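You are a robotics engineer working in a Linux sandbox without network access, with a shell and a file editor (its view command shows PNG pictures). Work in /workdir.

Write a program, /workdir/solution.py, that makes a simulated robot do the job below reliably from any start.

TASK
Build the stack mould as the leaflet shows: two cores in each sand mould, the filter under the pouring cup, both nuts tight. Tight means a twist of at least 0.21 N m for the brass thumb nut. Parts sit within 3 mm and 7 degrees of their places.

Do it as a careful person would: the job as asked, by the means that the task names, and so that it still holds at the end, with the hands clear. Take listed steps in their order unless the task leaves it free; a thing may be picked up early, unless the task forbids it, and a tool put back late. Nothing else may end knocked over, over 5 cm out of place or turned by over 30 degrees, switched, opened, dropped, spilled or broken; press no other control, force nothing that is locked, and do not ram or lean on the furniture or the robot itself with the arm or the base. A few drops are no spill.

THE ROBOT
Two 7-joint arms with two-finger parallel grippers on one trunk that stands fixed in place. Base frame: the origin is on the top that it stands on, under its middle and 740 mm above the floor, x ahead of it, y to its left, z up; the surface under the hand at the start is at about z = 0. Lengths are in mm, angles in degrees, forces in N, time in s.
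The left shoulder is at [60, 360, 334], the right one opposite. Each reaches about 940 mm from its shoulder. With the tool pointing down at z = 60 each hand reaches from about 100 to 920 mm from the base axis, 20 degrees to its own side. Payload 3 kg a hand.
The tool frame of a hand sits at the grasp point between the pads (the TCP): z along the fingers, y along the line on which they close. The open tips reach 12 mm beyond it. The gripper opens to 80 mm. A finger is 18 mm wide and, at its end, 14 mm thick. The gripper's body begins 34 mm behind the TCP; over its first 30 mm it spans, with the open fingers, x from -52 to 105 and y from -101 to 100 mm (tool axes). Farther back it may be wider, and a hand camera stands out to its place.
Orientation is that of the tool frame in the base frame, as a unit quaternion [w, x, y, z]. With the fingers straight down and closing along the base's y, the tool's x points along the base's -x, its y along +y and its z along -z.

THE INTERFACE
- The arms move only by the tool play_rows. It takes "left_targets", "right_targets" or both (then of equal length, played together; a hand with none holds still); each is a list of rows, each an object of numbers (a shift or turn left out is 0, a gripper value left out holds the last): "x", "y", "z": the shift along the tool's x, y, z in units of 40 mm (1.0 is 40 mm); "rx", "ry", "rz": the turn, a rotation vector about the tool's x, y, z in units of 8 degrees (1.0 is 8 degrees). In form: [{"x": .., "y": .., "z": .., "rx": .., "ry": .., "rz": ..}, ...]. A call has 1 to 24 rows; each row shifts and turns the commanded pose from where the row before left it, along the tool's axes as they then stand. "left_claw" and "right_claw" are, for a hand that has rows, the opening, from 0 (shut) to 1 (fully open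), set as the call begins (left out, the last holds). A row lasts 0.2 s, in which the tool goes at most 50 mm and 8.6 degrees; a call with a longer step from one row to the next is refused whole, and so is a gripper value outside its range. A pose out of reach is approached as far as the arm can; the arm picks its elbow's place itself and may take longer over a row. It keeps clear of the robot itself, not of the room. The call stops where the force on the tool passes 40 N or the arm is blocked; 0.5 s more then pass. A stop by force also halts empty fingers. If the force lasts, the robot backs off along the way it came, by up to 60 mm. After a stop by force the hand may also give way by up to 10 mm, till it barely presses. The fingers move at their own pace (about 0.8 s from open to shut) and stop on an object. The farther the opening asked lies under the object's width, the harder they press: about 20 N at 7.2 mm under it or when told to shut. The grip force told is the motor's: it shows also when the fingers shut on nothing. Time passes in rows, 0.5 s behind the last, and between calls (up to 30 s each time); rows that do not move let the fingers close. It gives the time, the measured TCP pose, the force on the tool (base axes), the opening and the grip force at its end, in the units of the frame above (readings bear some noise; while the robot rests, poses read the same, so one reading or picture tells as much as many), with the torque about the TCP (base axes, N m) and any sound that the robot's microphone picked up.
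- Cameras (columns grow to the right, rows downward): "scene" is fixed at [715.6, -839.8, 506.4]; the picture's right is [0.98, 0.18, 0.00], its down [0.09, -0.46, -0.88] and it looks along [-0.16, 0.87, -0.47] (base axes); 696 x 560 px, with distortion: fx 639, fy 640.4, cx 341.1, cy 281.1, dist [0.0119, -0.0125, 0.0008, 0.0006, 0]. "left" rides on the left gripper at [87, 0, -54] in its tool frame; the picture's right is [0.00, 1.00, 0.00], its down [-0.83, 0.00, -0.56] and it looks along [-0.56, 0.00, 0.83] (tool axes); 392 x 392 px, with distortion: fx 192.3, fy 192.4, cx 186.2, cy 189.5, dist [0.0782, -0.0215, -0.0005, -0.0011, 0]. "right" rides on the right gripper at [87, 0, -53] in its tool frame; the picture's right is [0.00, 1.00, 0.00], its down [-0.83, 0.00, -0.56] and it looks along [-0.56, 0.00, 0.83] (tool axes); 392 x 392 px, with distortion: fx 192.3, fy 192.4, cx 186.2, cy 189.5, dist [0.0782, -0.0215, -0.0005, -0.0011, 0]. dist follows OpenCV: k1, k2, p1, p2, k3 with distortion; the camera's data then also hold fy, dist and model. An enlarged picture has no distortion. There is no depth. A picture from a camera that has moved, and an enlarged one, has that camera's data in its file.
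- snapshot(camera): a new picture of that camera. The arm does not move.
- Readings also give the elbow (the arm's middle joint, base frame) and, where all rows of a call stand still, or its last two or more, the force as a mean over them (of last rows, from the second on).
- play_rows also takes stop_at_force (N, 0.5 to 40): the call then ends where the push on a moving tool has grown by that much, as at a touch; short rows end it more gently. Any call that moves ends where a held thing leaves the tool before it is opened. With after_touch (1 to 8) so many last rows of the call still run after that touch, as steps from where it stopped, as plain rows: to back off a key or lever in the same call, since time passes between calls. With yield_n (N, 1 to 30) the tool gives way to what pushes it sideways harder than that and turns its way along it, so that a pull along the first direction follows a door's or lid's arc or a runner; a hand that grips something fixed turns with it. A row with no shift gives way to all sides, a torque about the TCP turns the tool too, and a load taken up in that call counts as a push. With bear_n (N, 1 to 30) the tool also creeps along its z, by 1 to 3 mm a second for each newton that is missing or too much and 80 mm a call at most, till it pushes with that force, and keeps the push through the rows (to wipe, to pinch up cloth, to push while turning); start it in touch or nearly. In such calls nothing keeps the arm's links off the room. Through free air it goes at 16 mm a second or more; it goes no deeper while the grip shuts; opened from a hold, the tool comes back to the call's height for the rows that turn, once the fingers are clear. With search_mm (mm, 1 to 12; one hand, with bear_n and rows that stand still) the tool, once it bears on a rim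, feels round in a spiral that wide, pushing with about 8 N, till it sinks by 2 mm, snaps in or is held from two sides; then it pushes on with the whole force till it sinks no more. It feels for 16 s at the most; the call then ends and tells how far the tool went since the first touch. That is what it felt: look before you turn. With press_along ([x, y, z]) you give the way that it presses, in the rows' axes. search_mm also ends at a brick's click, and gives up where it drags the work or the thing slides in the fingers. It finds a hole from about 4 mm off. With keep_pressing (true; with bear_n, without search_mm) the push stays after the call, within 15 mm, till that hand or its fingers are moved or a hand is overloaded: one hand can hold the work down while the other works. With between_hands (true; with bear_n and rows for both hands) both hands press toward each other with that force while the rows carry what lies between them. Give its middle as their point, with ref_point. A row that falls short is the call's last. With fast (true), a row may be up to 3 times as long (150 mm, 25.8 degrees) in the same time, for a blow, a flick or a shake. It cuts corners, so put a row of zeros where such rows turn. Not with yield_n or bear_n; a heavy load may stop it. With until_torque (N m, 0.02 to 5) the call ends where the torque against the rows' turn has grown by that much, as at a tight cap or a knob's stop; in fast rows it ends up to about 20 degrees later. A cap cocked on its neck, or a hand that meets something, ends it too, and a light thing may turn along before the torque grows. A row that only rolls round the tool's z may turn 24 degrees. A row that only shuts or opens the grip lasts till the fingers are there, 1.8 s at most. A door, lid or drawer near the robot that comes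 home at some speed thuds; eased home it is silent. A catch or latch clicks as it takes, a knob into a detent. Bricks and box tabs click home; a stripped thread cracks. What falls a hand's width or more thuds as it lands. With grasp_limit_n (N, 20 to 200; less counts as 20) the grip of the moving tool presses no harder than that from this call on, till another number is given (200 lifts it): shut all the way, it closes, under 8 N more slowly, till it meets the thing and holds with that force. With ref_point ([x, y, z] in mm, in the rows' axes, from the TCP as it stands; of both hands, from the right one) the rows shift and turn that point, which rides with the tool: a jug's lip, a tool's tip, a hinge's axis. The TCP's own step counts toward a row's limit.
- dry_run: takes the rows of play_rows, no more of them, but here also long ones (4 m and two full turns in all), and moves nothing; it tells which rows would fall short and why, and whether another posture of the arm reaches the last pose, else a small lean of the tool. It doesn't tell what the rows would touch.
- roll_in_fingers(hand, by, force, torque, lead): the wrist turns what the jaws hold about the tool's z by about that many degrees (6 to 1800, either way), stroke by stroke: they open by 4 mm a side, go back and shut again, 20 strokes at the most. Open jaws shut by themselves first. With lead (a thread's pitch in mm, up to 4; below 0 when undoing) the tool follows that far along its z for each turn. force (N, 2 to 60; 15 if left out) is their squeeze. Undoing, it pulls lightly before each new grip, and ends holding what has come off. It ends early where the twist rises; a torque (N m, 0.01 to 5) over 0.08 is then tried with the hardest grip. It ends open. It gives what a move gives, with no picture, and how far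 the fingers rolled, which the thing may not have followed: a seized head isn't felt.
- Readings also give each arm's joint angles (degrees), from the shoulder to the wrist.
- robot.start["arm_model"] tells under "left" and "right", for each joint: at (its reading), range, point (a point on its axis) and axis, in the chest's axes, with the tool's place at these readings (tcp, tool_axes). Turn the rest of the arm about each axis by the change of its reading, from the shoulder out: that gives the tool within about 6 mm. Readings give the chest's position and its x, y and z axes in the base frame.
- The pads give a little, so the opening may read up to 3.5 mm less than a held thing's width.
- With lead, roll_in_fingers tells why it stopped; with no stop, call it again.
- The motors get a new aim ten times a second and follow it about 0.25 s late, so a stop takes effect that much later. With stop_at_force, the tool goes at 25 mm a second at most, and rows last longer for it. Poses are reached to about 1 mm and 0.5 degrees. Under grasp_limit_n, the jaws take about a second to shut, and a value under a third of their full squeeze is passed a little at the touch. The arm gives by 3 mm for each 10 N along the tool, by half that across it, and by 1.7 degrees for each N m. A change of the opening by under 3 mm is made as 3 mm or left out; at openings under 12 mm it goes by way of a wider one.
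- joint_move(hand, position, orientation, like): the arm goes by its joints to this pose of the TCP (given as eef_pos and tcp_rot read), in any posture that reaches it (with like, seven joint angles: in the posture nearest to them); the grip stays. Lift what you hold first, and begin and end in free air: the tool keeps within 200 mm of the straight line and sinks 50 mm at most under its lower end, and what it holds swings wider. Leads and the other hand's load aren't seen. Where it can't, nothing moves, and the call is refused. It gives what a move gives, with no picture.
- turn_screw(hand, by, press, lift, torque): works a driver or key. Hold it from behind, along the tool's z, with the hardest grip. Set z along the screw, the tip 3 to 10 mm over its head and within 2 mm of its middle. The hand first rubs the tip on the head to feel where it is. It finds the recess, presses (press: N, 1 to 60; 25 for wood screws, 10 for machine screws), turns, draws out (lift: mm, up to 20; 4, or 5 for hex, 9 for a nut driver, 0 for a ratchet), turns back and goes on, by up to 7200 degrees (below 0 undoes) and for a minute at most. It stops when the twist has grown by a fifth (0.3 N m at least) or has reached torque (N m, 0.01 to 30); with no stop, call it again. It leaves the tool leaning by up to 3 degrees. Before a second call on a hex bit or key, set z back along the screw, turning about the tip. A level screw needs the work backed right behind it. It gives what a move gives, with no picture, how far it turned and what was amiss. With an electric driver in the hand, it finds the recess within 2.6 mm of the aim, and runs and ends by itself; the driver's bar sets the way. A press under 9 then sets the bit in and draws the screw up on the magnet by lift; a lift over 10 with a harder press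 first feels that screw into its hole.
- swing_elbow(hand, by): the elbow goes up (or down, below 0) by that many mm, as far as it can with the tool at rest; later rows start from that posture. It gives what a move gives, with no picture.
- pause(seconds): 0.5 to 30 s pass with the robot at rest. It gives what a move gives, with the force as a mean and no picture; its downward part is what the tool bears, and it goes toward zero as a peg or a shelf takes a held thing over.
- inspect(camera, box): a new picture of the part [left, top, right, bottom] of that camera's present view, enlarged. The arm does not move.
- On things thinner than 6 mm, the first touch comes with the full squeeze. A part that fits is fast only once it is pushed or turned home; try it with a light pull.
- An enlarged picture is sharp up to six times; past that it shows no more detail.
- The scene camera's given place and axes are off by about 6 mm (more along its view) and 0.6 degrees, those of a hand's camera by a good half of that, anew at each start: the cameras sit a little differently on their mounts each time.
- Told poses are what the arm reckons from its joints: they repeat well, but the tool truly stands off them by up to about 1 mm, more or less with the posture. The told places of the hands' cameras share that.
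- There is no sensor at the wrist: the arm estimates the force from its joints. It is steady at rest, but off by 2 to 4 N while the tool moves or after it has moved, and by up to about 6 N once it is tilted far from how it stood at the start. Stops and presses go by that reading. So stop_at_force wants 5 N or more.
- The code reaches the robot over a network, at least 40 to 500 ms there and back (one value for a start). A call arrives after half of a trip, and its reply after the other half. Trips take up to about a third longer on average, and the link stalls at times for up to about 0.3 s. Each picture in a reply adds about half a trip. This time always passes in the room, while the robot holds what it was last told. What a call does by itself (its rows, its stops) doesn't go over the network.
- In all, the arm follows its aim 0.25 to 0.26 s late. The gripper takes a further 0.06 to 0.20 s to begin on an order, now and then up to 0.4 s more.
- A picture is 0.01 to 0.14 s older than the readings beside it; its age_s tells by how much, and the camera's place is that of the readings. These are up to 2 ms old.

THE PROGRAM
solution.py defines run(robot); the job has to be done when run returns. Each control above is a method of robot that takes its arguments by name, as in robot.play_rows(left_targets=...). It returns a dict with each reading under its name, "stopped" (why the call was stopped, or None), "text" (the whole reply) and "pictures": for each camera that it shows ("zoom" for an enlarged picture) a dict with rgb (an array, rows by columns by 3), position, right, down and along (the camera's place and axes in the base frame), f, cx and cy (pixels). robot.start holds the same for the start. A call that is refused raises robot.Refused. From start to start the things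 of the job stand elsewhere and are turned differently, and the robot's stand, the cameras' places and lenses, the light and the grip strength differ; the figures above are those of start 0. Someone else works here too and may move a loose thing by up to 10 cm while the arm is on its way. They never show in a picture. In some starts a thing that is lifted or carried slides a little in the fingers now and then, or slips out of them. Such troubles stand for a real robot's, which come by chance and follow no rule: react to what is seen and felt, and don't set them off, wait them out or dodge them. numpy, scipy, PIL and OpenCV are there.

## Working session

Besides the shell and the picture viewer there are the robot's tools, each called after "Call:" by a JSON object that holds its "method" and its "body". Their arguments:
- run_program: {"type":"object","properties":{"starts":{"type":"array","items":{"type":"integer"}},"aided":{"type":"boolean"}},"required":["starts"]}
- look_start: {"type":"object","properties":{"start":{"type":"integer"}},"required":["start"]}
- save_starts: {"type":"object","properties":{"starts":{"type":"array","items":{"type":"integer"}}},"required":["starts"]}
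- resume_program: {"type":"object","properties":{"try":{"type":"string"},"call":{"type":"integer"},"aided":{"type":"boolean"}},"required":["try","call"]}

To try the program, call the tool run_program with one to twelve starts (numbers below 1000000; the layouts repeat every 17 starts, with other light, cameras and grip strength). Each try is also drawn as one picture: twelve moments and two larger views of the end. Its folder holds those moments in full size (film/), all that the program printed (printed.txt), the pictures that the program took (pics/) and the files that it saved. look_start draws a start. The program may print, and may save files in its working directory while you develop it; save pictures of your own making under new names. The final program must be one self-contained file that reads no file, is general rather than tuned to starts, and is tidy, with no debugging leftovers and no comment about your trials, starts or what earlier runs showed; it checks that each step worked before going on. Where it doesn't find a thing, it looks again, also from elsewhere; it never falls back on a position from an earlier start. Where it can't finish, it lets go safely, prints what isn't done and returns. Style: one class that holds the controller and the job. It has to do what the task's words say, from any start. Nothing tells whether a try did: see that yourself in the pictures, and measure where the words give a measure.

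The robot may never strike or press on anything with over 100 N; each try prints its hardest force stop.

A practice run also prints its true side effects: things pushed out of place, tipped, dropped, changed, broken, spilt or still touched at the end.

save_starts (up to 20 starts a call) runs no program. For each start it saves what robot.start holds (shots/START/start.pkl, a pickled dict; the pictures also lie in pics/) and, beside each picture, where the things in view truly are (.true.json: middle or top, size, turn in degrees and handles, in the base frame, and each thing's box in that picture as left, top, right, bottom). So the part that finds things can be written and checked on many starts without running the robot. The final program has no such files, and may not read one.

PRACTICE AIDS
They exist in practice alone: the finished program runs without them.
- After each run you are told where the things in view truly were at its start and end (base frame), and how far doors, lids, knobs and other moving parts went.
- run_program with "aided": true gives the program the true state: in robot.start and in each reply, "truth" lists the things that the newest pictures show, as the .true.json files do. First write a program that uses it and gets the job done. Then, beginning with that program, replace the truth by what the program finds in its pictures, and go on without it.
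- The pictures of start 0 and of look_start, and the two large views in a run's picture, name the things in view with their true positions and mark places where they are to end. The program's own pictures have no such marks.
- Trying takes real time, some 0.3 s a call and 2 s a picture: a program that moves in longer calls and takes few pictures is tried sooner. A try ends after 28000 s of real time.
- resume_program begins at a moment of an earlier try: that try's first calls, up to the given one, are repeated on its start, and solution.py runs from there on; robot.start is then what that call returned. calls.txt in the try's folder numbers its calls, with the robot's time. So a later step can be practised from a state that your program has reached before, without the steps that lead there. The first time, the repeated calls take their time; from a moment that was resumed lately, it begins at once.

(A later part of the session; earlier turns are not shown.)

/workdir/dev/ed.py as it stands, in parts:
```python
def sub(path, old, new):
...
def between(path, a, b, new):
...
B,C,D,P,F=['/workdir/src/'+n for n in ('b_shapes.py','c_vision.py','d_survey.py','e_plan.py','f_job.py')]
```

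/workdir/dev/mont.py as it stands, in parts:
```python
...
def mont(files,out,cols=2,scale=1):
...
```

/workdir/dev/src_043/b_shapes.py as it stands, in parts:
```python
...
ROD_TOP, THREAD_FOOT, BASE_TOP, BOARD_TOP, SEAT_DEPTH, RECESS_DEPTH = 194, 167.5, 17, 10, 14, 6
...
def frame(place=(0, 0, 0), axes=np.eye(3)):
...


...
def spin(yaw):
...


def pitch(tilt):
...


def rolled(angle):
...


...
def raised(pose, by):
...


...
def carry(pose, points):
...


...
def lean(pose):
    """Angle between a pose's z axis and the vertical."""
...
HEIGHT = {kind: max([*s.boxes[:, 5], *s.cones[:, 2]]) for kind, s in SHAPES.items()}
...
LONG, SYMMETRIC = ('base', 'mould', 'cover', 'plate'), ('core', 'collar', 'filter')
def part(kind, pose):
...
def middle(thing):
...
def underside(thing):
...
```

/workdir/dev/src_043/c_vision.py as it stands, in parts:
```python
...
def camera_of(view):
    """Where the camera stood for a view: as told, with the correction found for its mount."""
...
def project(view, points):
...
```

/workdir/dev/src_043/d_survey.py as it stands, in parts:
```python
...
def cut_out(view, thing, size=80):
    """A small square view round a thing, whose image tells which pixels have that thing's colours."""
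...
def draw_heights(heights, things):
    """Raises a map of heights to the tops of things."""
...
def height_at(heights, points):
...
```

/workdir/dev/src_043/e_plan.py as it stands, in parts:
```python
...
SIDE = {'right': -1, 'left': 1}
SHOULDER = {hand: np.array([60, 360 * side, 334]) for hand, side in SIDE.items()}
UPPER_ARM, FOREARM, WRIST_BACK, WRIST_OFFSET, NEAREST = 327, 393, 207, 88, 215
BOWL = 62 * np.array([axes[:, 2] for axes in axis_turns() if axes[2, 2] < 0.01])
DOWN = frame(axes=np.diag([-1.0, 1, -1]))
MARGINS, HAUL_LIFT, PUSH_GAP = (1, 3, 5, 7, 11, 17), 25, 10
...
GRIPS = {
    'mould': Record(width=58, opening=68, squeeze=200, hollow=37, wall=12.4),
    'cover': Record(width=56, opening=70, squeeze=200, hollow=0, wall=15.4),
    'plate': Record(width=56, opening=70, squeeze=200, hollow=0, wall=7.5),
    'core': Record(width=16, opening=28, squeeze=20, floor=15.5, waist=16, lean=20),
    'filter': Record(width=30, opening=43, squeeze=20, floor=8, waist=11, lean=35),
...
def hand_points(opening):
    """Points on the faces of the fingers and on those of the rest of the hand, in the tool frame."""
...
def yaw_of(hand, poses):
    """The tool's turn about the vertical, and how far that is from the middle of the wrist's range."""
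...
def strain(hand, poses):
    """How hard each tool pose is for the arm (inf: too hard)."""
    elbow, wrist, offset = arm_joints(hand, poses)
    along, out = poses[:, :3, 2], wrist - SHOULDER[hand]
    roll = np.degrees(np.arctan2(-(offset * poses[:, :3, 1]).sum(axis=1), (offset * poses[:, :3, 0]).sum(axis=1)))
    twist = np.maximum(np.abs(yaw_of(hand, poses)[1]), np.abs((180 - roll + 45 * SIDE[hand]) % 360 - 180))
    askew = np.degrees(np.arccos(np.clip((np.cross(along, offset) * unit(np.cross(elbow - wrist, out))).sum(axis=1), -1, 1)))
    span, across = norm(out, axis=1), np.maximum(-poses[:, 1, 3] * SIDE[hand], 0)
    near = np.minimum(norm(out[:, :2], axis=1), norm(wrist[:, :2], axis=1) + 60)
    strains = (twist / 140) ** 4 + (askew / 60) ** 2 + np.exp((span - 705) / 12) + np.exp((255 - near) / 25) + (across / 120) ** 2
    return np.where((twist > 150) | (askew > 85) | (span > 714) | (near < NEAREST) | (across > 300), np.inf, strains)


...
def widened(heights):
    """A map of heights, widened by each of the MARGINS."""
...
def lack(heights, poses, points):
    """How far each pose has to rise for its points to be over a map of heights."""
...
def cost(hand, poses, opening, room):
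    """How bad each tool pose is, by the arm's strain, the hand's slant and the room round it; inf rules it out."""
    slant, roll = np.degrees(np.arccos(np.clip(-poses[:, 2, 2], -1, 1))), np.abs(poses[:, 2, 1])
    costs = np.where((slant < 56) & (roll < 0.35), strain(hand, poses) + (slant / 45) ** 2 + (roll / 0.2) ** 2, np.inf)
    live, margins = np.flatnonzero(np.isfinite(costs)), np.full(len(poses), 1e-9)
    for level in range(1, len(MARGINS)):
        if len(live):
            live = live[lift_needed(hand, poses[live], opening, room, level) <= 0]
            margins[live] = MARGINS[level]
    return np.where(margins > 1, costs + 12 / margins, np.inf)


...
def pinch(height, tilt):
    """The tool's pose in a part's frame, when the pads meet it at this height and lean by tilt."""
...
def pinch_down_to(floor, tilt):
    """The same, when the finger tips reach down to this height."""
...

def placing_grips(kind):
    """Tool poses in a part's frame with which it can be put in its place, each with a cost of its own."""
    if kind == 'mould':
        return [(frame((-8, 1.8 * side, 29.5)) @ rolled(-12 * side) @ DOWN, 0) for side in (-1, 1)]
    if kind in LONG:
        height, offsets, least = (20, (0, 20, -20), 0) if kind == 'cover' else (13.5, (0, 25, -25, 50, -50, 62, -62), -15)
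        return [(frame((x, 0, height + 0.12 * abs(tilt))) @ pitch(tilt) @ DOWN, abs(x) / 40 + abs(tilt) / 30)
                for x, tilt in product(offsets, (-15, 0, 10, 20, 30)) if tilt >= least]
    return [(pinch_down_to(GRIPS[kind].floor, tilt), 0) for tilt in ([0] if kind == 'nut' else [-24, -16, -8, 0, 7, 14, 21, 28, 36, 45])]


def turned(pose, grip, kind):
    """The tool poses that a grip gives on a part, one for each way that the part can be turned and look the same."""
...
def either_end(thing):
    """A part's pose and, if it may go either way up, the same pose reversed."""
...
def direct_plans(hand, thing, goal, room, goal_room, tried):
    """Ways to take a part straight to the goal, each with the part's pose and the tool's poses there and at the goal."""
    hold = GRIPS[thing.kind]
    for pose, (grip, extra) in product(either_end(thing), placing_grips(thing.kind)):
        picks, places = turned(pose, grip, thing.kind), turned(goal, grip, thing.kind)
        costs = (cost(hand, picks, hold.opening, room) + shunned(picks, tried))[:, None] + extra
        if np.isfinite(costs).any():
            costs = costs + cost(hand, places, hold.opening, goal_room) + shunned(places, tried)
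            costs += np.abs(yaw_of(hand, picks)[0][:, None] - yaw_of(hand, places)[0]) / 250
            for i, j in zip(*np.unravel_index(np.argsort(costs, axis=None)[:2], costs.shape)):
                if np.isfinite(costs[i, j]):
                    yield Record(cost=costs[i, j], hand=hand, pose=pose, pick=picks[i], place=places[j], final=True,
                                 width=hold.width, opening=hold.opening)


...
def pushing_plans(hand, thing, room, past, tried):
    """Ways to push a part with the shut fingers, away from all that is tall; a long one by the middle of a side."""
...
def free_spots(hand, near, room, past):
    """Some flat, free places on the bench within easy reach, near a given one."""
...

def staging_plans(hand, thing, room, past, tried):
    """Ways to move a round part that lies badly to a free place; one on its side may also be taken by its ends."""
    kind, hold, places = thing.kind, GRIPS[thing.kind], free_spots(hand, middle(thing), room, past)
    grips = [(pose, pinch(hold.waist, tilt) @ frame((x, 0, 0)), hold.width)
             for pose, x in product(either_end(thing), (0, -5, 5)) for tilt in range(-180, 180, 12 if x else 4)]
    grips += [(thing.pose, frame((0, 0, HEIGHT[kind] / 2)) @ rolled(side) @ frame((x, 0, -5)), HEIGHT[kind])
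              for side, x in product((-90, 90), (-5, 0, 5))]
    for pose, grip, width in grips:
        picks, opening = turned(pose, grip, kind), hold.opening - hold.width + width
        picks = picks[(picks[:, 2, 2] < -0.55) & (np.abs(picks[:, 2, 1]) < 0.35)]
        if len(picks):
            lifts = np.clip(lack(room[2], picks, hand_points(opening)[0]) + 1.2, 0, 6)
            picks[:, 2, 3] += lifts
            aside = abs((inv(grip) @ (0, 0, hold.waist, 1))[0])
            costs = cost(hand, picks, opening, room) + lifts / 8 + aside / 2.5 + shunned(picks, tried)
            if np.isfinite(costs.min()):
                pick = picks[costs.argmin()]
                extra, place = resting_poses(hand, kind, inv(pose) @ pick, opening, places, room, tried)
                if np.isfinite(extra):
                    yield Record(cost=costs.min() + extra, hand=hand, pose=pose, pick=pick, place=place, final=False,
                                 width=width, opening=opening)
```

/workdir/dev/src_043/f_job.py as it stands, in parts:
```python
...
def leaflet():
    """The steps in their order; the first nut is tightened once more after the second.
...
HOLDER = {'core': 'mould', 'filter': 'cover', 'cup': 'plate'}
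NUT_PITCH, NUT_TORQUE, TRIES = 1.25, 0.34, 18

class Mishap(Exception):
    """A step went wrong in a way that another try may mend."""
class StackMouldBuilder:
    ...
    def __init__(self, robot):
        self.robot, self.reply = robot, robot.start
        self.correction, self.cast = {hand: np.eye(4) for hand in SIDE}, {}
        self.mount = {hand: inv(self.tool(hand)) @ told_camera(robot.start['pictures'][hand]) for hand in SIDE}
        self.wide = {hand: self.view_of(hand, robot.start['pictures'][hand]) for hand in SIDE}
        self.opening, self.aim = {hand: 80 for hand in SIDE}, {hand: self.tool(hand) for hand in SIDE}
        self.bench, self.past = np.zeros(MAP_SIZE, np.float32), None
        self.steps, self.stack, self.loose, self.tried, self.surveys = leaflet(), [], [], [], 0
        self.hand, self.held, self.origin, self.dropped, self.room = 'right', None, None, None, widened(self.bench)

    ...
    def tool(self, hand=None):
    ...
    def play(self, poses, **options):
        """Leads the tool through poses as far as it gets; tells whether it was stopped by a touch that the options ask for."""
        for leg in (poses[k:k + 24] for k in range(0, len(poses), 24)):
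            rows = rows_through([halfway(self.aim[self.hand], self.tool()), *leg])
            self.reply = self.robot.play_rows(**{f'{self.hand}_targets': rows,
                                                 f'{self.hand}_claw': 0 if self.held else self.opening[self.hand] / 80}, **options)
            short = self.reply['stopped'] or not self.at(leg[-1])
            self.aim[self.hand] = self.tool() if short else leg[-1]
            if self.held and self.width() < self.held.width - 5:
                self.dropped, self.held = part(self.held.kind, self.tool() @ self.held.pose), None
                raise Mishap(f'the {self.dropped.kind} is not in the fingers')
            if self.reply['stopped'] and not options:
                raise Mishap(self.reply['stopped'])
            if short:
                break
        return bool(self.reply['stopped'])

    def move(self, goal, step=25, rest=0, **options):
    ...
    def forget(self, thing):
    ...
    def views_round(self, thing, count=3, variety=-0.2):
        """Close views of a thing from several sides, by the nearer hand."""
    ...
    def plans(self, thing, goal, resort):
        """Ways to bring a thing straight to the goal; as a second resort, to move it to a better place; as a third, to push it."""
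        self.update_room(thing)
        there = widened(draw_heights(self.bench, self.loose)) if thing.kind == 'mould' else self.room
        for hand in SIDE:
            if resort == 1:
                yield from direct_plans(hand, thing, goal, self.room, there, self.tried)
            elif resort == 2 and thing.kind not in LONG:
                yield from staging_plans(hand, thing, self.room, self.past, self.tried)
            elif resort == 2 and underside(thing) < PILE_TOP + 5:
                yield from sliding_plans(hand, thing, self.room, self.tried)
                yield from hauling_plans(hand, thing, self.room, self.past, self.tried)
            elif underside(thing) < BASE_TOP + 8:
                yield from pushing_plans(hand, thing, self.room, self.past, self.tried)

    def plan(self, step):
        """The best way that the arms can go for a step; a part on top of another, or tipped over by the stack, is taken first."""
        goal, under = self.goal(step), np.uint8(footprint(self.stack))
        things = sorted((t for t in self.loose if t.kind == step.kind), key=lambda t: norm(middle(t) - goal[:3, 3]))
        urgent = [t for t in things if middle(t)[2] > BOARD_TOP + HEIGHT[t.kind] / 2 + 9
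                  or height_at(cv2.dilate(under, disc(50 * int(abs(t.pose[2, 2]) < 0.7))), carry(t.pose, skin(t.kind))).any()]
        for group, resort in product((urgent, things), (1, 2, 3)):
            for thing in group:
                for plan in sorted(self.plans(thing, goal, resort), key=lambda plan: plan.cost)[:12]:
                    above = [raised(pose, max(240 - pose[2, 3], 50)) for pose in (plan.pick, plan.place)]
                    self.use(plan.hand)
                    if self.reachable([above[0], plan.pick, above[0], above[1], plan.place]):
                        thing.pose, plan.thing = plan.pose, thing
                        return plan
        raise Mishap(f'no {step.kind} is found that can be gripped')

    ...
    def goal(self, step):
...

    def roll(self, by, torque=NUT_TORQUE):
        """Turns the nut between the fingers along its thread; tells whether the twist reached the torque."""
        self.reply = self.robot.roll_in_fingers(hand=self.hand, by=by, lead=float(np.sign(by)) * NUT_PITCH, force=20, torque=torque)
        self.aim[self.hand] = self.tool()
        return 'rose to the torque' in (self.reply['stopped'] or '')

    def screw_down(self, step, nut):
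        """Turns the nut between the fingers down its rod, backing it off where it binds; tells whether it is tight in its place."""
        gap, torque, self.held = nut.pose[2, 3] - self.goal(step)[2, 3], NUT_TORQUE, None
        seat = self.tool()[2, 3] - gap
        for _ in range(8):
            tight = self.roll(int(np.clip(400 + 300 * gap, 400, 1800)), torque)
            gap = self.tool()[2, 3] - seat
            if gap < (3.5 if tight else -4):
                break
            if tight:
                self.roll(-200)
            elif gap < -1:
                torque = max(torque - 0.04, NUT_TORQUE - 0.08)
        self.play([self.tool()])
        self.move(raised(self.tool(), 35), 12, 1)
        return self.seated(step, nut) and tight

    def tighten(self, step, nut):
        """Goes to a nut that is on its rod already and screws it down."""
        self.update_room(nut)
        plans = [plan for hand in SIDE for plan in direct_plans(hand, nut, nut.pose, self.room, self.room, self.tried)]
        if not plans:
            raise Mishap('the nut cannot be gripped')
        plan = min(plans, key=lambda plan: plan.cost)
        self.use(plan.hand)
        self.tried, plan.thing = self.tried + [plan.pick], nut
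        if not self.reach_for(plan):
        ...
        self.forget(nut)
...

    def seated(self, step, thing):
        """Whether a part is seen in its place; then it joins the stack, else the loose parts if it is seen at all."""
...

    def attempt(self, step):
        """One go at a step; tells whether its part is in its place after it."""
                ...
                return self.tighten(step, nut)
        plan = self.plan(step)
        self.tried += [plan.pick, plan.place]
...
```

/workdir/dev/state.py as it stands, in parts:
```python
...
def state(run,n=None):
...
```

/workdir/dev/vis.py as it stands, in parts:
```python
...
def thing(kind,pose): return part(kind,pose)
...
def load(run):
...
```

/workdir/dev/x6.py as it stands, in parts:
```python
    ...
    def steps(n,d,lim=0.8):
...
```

View /tmp/m.png

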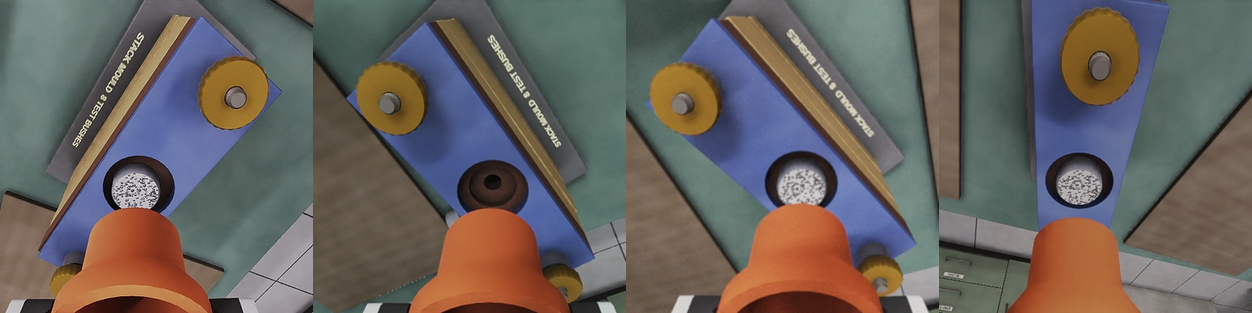

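```bash
cd /workdir && cat dev/ed.py && cat > /tmp/e1.py <<'EOF'
exec(open('/workdir/dev/ed.py').read())
# --- nut
between(F,"    def roll(self, by, torque=NUT_TORQUE):","    def tighten(self, step, nut):",'''    def roll(self, by, torque=NUT_TORQUE):
        """Turns the nut between the fingers along its thread; tells whether the twist reached the torque."""
        self.reply = self.robot.roll_in_fingers(hand=self.hand, by=by, lead=float(np.sign(by)) * NUT_PITCH, force=20, torque=torque)
        self.aim[self.hand], stopped = self.tool(), self.reply['stopped'] or ''
        if 'passed its limit' in stopped:
            raise Mishap(stopped)
        return 'rose to the torque' in stopped

    def screw_down(self, step, nut):
        """Turns the nut between the fingers down its rod, backing it off where it binds; tells whether it is tight in its place."""
        gap, torque, self.held, self.let_go = nut.pose[2, 3] - self.goal(step)[2, 3], NUT_TORQUE, None, nut
        seat, gap = self.tool()[2, 3] - gap, min(gap, NUT_TRAVEL)
        for _ in range(10):
            tight = self.roll(600, torque)
            gap -= self.reply['fingers rolled'] * NUT_PITCH / 360
            if gap < (3.5 if tight else -4):
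                break
            if tight:
                self.roll(-200)
                gap += 200 * NUT_PITCH / 360
            elif gap < -1:
                torque = max(torque - 0.04, NUT_TORQUE - 0.08)
            self.move(raised(self.tool(), seat + max(gap, 0) - self.tool()[2, 3]), 2, 1)
        self.play([self.tool()])
        self.move(raised(self.tool(), 35), 12, 1)
        self.let_go = None
        if not self.seated(step, nut):
            raise Mishap('the nut is not down in its place')
        return tight

''')
sub(F,"NUT_PITCH, NUT_TORQUE, TRIES = 1.25, 0.34, 18","NUT_PITCH, NUT_TRAVEL, NUT_TORQUE, TRIES = 1.25, 7.5, 0.34, 18")
sub(F,"self.hand, self.held, self.origin, self.dropped, self.room =","self.hand, self.held, self.origin, self.let_go, self.room =")
sub(F,"""                self.dropped, self.held = part(self.held.kind, self.tool() @ self.held.pose), None
                raise Mishap(f'the {self.dropped.kind} is not in the fingers')""","""                self.let_go, self.held = part(self.held.kind, self.tool() @ self.held.pose), None
                raise Mishap(f'the {self.let_go.kind} is not in the fingers')""")
between(F,"    def attempt(self, step):","        plan = self.plan(step)",'''    def check_filter(self):
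        """Makes sure that the filter is still in its recess before the cup hides it; if not, its step is taken up again."""
        foam, = [t for t in self.stack if t.kind == 'filter']
        if any(cut_out(view, foam).image[36:44, 36:44].mean() < 0.2 for view in self.views_round(foam, 1)):
            self.forget(foam)
            self.steps[:0] = [step for step in leaflet() if step.kind == 'filter']
            raise Mishap('the filter has left its place')

    def attempt(self, step):
        """One go at a step; tells whether it is done after it."""
        let_go, self.let_go, goal = self.let_go, None, self.goal(step)[:2, 3]
        if let_go and norm(middle(let_go)[:2] - goal) < 40:
            return self.seated(step, let_go) and step.kind != 'nut'
        for nut in self.stack + self.loose:
            if step.kind == nut.kind == 'nut' and norm(middle(nut)[:2] - goal) < 12 and lean(nut.pose) < 8:
                return self.tighten(step, nut)
        if step.kind == 'cup' and not self.tried:
            self.check_filter()
''')
# --- filter through the plate
sub(P,'''def placing_grips(kind):
    """Tool poses in a part's frame with which it can be put in its place, each with a cost of its own."""''','''def placing_grips(kind, floor=0):
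    """Tool poses in a part's frame with which it can be put in its place, the finger tips over a floor, each with its own cost."""''')
sub(P,"    return [(pinch_down_to(GRIPS[kind].floor, tilt), 0) for tilt in ([0] if kind == 'nut' else [-24, -16, -8, 0, 7, 14, 21, 28, 36, 45])]",
"""    tilts = [0] if kind == 'nut' else [-24, -16, -8, 0, 7, 14, 21, 28, 36, 45]
    return [(pinch_down_to(max(GRIPS[kind].floor, floor), tilt), 0) for tilt in tilts]""")
sub(P,"""    hold = GRIPS[thing.kind]
    for pose, (grip, extra) in product(either_end(thing), placing_grips(thing.kind)):""","""    hold, floor = GRIPS[thing.kind], height_at(goal_room[0], carry(goal, (0, 24, 0))) - goal[2, 3] + 0.6
    for pose, (grip, extra) in product(either_end(thing), placing_grips(thing.kind, floor)):""")
# --- the arms' feet
sub(P,"""    strains = (twist / 140) ** 4""","""    juts = np.einsum('nij,kj->nki', poses[:, :2, :3], JUTS) + poses[:, None, :2, 3]
    aloof = np.min([norm(juts - shoulder[:2], axis=2) for shoulder in SHOULDER.values()], axis=(0, 2))
    strains = (twist / 140) ** 4""")
sub(P,"(near < NEAREST) | (across > 300), np.inf","(near < NEAREST) | (across > 300) | (aloof < FOOT), np.inf")
sub(P,"UPPER_ARM, FOREARM, WRIST_BACK, WRIST_OFFSET, NEAREST = 327, 393, 207, 88, 215","""UPPER_ARM, FOREARM, WRIST_BACK, WRIST_OFFSET, NEAREST = 327, 393, 207, 88, 215
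# The points of a hand that jut out most, and how far they have to keep from the upright through each shoulder.
JUTS, FOOT = np.array([(95, 0, -55), (-52, 0, -50), (0, 100, -40), (0, -100, -40)]), 109""")
sub(P,"costs = np.where((slant < 56) & (roll < 0.35),","costs = np.where((slant < 60) & (roll < 0.35),")
between(P,"def staging_plans(hand, thing, room, past, tried):","            aside = abs",'''def staging_plans(hand, thing, room, past, tried, back=0):
    """Ways to move a round part that lies badly to a free place; one on its side may also be taken by its ends.

    With back, the hand stays so much farther off and takes it with the very tips of the fingers.
    """
    kind, hold, places = thing.kind, GRIPS[thing.kind], free_spots(hand, middle(thing), room, past)
    grips = [(pose, pinch(hold.waist, tilt) @ frame((x, 0, -back)), hold.width)
             for pose, x in product(either_end(thing), (0, -5, 5)) for tilt in range(-180, 180, 12 if x and not back else 4)]
    grips += [(thing.pose, spin(yaw) @ frame((0, 0, HEIGHT[kind] / 2)) @ rolled(side) @ frame((x, 0, -5 - back)), HEIGHT[kind])
              for side, x, yaw in product((-90, 90), (-5, 0, 5), (0, 2, 4) if back else (0,))]
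    for pose, grip, width in grips:
        picks, opening = turned(pose, grip, kind), hold.opening - hold.width + width
        picks = picks[(picks[:, 2, 2] < -0.5) & (np.abs(picks[:, 2, 1]) < 0.35)]
        if len(picks):
            fingers, body = hand_points(opening)
            lifts = np.clip(np.maximum(lack(room[2], picks, fingers) + 1.2, (lack(room[1], picks, body) + 3.1) * (back > 0)), 0, 6)
            picks[:, 2, 3] += lifts
''')
sub(F,'''        """Ways to bring a thing straight to the goal; as a second resort, to move it to a better place; as a third, to push it."""''',
'''        """Ways to bring a thing to the goal, by resort: straight, by way of a better place, after a push, or in the finger tips."""''')
sub(F,"""            elif resort == 2 and thing.kind not in LONG:
                yield from staging_plans(hand, thing, self.room, self.past, self.tried)""","""            elif resort in (2, 4) and thing.kind not in LONG:
                yield from staging_plans(hand, thing, self.room, self.past, self.tried, 8 if resort == 4 else 0)""")
sub(F,"            elif underside(thing) < BASE_TOP + 8:","            elif resort == 3 and underside(thing) < BASE_TOP + 8:")
sub(F,"product((urgent, things), (1, 2, 3)):","product((urgent, things), (1, 2, 3, 4)):")
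sub(F,"raised(pose, max(240 - pose[2, 3], 50)) for pose","raised(pose, max((100 if resort == 4 else 240) - pose[2, 3], 50)) for pose")
EOF
python /tmp/e1.py && grep -n "dropped" src/*.py dev/trailer.py; sed -i 's/s.tried=getattr(s,.tried.,\[\]);/& s.let_go=getattr(s,"let_go",getattr(s,"dropped",None));/' dev/trailer.py && grep -c let_go dev/trailer.py
cat > dev/t_foot.py <<'EOF'
exec(open('/workdir/dev/state.py').read().split("if __name__")[0])
np.set_printoptions(suppress=True,precision=1,linewidth=200)
def info(h,p): return f"{p[:3,3].round(1)} tw {yaw_of(h,p)[1]:.0f} tilt {np.degrees(np.arcsin(p[2,0])):.0f} roll {np.degrees(np.arcsin(p[2,1])):.0f}"
d=state('043_start150',406)
rest=[t for t in d.loose if t.kind!='core']
room=widened(draw_heights(d.bench,d.stack+rest))
for xy,yaw,tip in (((109,-256),-44,90),((121,-274),-30,90),((109,-256),45,90),((109,-256),10,90),((109,-256),0,0),((130,-245),-44,90),((148,-216),-44,90)):
    t=part('core',frame((*xy,8 if tip else 12))@spin(yaw)@pitch(tip)@frame((0,0,-12)))
    print(xy,yaw,tip,'r',norm(np.array(xy)-(60,-360)).round())
    for name,f in (('stage',lambda h:staging_plans(h,t,room,d.past,[])),('push',lambda h:pushing_plans(h,t,room,d.past,[])),('tips',lambda h:staging_plans(h,t,room,d.past,[],8))):
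        t0=time.time(); P=sorted([p for h in SIDE for p in f(h)],key=lambda p:p.cost)
        print('  ',name,len(P),f'{time.time()-t0:.0f}s')
        for p in P[:3]: print('      ',p.hand,round(p.cost,1),p.width,info(p.hand,p.pick),'centre in tool',carry(inv(p.pick),middle(t)),'->',info(p.hand,p.place))
EOF
python dev/t_foot.py
```

```text
def sub(path, old, new):
    s=open(path).read(); assert s.count(old)==1,(path,old[:70],s.count(old))
    open(path,'w').write(s.replace(old,new))
def between(path, a, b, new):
    s=open(path).read(); i=s.index(a); j=s.index(b,i) if b else len(s)
    open(path,'w').write(s[:i]+new+s[j:])
B,C,D,P,F=['/workdir/src/'+n for n in ('b_shapes.py','c_vision.py','d_survey.py','e_plan.py','f_job.py')]
1
(109, -256) -44 90 r 115.0
   stage 0 1s
   push 0 0s
   tips 0 2s
(121, -274) -30 90 r 105.0
   stage 0 1s
   push 0 0s
   tips 0 2s
(109, -256) 45 90 r 115.0
   stage 0 1s
   push 0 0s
   tips 6 2s
       right 13.4 16 [ 115.7 -247.5   24.3] tw -64 tilt 50 roll -6 centre in tool [-5.6  0.4 18.8] -> [ 411.5 -186.1   35.7] tw 79 tilt -32 roll -0
       right 13.7 16 [ 117.1 -245.2   21.5] tw -64 tilt 45 roll -12 centre in tool [-0.5  1.  19.1] -> [288.1 -14.2  37.9] tw 108 tilt -36 roll 0
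       right 14.8 16 [ 120.5 -243.7   19.4] tw -63 tilt 46 roll -6 centre in tool [ 3.5  0.6 20. ] -> [286.  -15.8  41. ] tw 108 tilt -36 roll -0
(109, -256) 10 90 r 115.0
   stage 0 1s
   push 0 0s
   tips 9 3s
       right 15.1 16 [ 120.2 -252.8   25.2] tw -96 tilt 54 roll -6 centre in tool [-7.2  0.6 19.5] -> [293.8 -19.4  36.7] tw 79 tilt -28 roll 0
       left 15.2 16 [ 125.1 -252.5   19. ] tw 139 tilt 42 roll -6 centre in tool [ 4.8  0.5 19.2] -> [596.5 221.5  41.8] tw 29 tilt -34 roll 0
       left 16.3 16 [ 120.4 -254.    23.6] tw 139 tilt 54 roll 0 centre in tool [-5.8  0.  18.6] -> [589.4 226.1  36.4] tw 29 tilt -28 roll 0
(109, -256) 0 0 r 115.0
   stage 0 2s
   push 0 0s
   tips 22 5s
       right 8.5 16 [ 110.1 -245.8   24. ] tw -27 tilt 52 roll 0 centre in tool [-3.2  0.  15.5] -> [ 365.9 -216.6   36.1] tw -40 tilt 44 roll 0
       right 9.7 16 [ 111.2 -245.5   26.2] tw -33 tilt 56 roll 0 centre in tool [-5.7  0.  16.9] -> [ 366.1 -216.5   38.3] tw -40 tilt 48 roll -0
       right 10.5 16 [ 109.8 -248.1   27.4] tw -27 tilt 56 roll 0 centre in tool [-8.3  0.  15.2] -> [ 363.5 -218.    39.2] tw -40 tilt 48 roll 0
(130, -245) -44 90 r 135.0
   stage 2 1s
       left 25.6 24.0 [ 131.4 -243.5   15.8] tw -6 tilt -24 roll 0 centre in tool [1.3 0.  8. ] -> [452.  178.7  16. ] tw -20 tilt -0 roll 0
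       left 27.8 24.0 [ 134.6 -240.3   15.8] tw -6 tilt -24 roll 0 centre in tool [-2.8  0.   9.8] -> [452.  182.8  17.8] tw -21 tilt -0 roll 0
   push 20 1s
       right 44.8 0 [  99.1 -223.8   16.8] tw -58 tilt 45 roll 0 centre in tool [ -3.8 -37.3   8.8] -> [ 212.8 -286.9   16.8] tw -10 tilt 45 roll 0
       right 50.7 0 [ 164.3 -260.    16.8] tw -28 tilt 45 roll 0 centre in tool [-3.8 37.3  8.8] -> [  50.6 -197.    16.8] tw -77 tilt 45 roll 0
       left 53.4 0 [ 121.4 -208.3   16.5] tw -35 tilt -22 roll 0 centre in tool [ 1.4 37.6  8.6] -> [ 129.7 -237.1   16.5] tw -36 tilt -22 roll 0
   tips 18 3s
       right 22.8 24.0 [ 136.3 -238.5   17.4] tw -57 tilt 44 roll -0 centre in tool [ 0.  0. 13.] -> [ 452. -140.   31.] tw 16 tilt -0 roll -0
       right 23.4 24.0 [ 136.7 -238.1   20.3] tw -57 tilt 48 roll -0 centre in tool [-2.7  0.  15.4] -> [ 452.  -142.7   33.4] tw 16 tilt -0 roll -0
       right 23.6 24.0 [ 136.5 -238.3   17.9] tw -57 tilt 46 roll -0 centre in tool [-0.6  0.  13.6] -> [ 452.  -140.6   31.6] tw 16 tilt 0 roll -0
(148, -216) -44 90 r 169.0
   stage 5 1s
       left 20.9 24.0 [ 147.6 -216.4   14.1] tw -8 tilt 6 roll 0 centre in tool [-0.1  0.   6.1] -> [452.  180.1  14.1] tw -20 tilt -0 roll 0
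       right 21.2 24.0 [ 150.3 -213.6   16.1] tw -57 tilt 42 roll -0 centre in tool [-3.   0.   8.3] -> [ 452.  -143.    26.3] tw 16 tilt 0 roll -0
       right 23.0 24.0 [ 147.7 -216.3   16.1] tw -58 tilt 42 roll -0 centre in tool [-5.7 -0.   5.8] -> [ 452.  -145.7   23.8] tw 16 tilt 0 roll -0
   push 80 2s
       right 39.5 0 [ 124.6 -188.4   16.8] tw -68 tilt 45 roll 0 centre in tool [ -3.8 -36.    8.8] -> [ 218.1 -278.8   16.8] tw -26 tilt 45 roll 0
       right 40.1 0 [ 176.4 -238.5   16.8] tw -45 tilt 45 roll 0 centre in tool [-3.8 36.   8.8] -> [  97.2 -162.1   16.8] tw -78 tilt 45 roll 0
       right 41.3 0 [ 182.3 -231.    22.1] tw -31 tilt 45 roll 0 centre in tool [-7.5 37.3 12.5] -> [ 103.6 -187.3   22.1] tw -60 tilt 45 roll 0
   tips 18 3s
       right 19.6 24.0 [ 154.  -209.7   17.7] tw -57 tilt 42 roll -0 centre in tool [-0.  0. 13.] -> [ 452. -140.   31.] tw 16 tilt 0 roll -0
       right 19.9 24.0 [ 153.6 -210.2   18.2] tw -57 tilt 38 roll -0 centre in tool [-0.  0. 13.] -> [ 452. -140.   31.] tw 16 tilt 0 roll -0
       right 20.0 24.0 [ 153.8 -210.    18. ] tw -57 tilt 40 roll -0 centre in tool [-0.  0. 13.] -> [ 452. -140.   31.] tw 16 tilt -0 roll -0
```

```bash
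cd /workdir && cat > /tmp/t.py <<'EOF'
exec(open('/workdir/dev/state.py').read().split("if __name__")[0])
ims=[]
for run,ids in (('043_start150',range(107,134)),('042_start133',range(0,27))):
    view,L,V=load(run)
    best=[]
    for i in ids:
        v=view(i); px,dep=project(v,np.array([(100,-280,0)]))
        if (np.abs(px-196)<150).all() and dep[0]>250: best.append(i)
    print(run,best)
    for i in best[:2]:
        v=view(i); S=3
        cells=np.array([[0,1/S,-420],[1/S,0,0],[0,0,0],[0,0,1]])[[1,0,2,3]]
        cells=np.array([[0,1/S,0],[1/S,0,-420],[0,0,0],[0,0,1]])
        lens=np.array([[v.f,0,v.centre[0]],[0,v.f,v.centre[1]],[0,0,1]])
        im=cv2.warpPerspective(v.rgb,lens@inv(camera_of(v))[:3]@cells,(260*S,220*S),flags=cv2.INTER_CUBIC|cv2.WARP_INVERSE_MAP)
        for r in (75,90,110): cv2.circle(im,(60*S,60*S),r*S,(255,0,0),1)
        print(i,camera_of(v)[:3,3].round()); ims.append(im)
mont(ims,'/tmp/m.png',2,0.8)
EOF
python /tmp/t.py
```

```text
043_start150 [109]
109 [ 187. -191.  525.]
042_start133 [14]
14 [ 228. -289.  516.]
```

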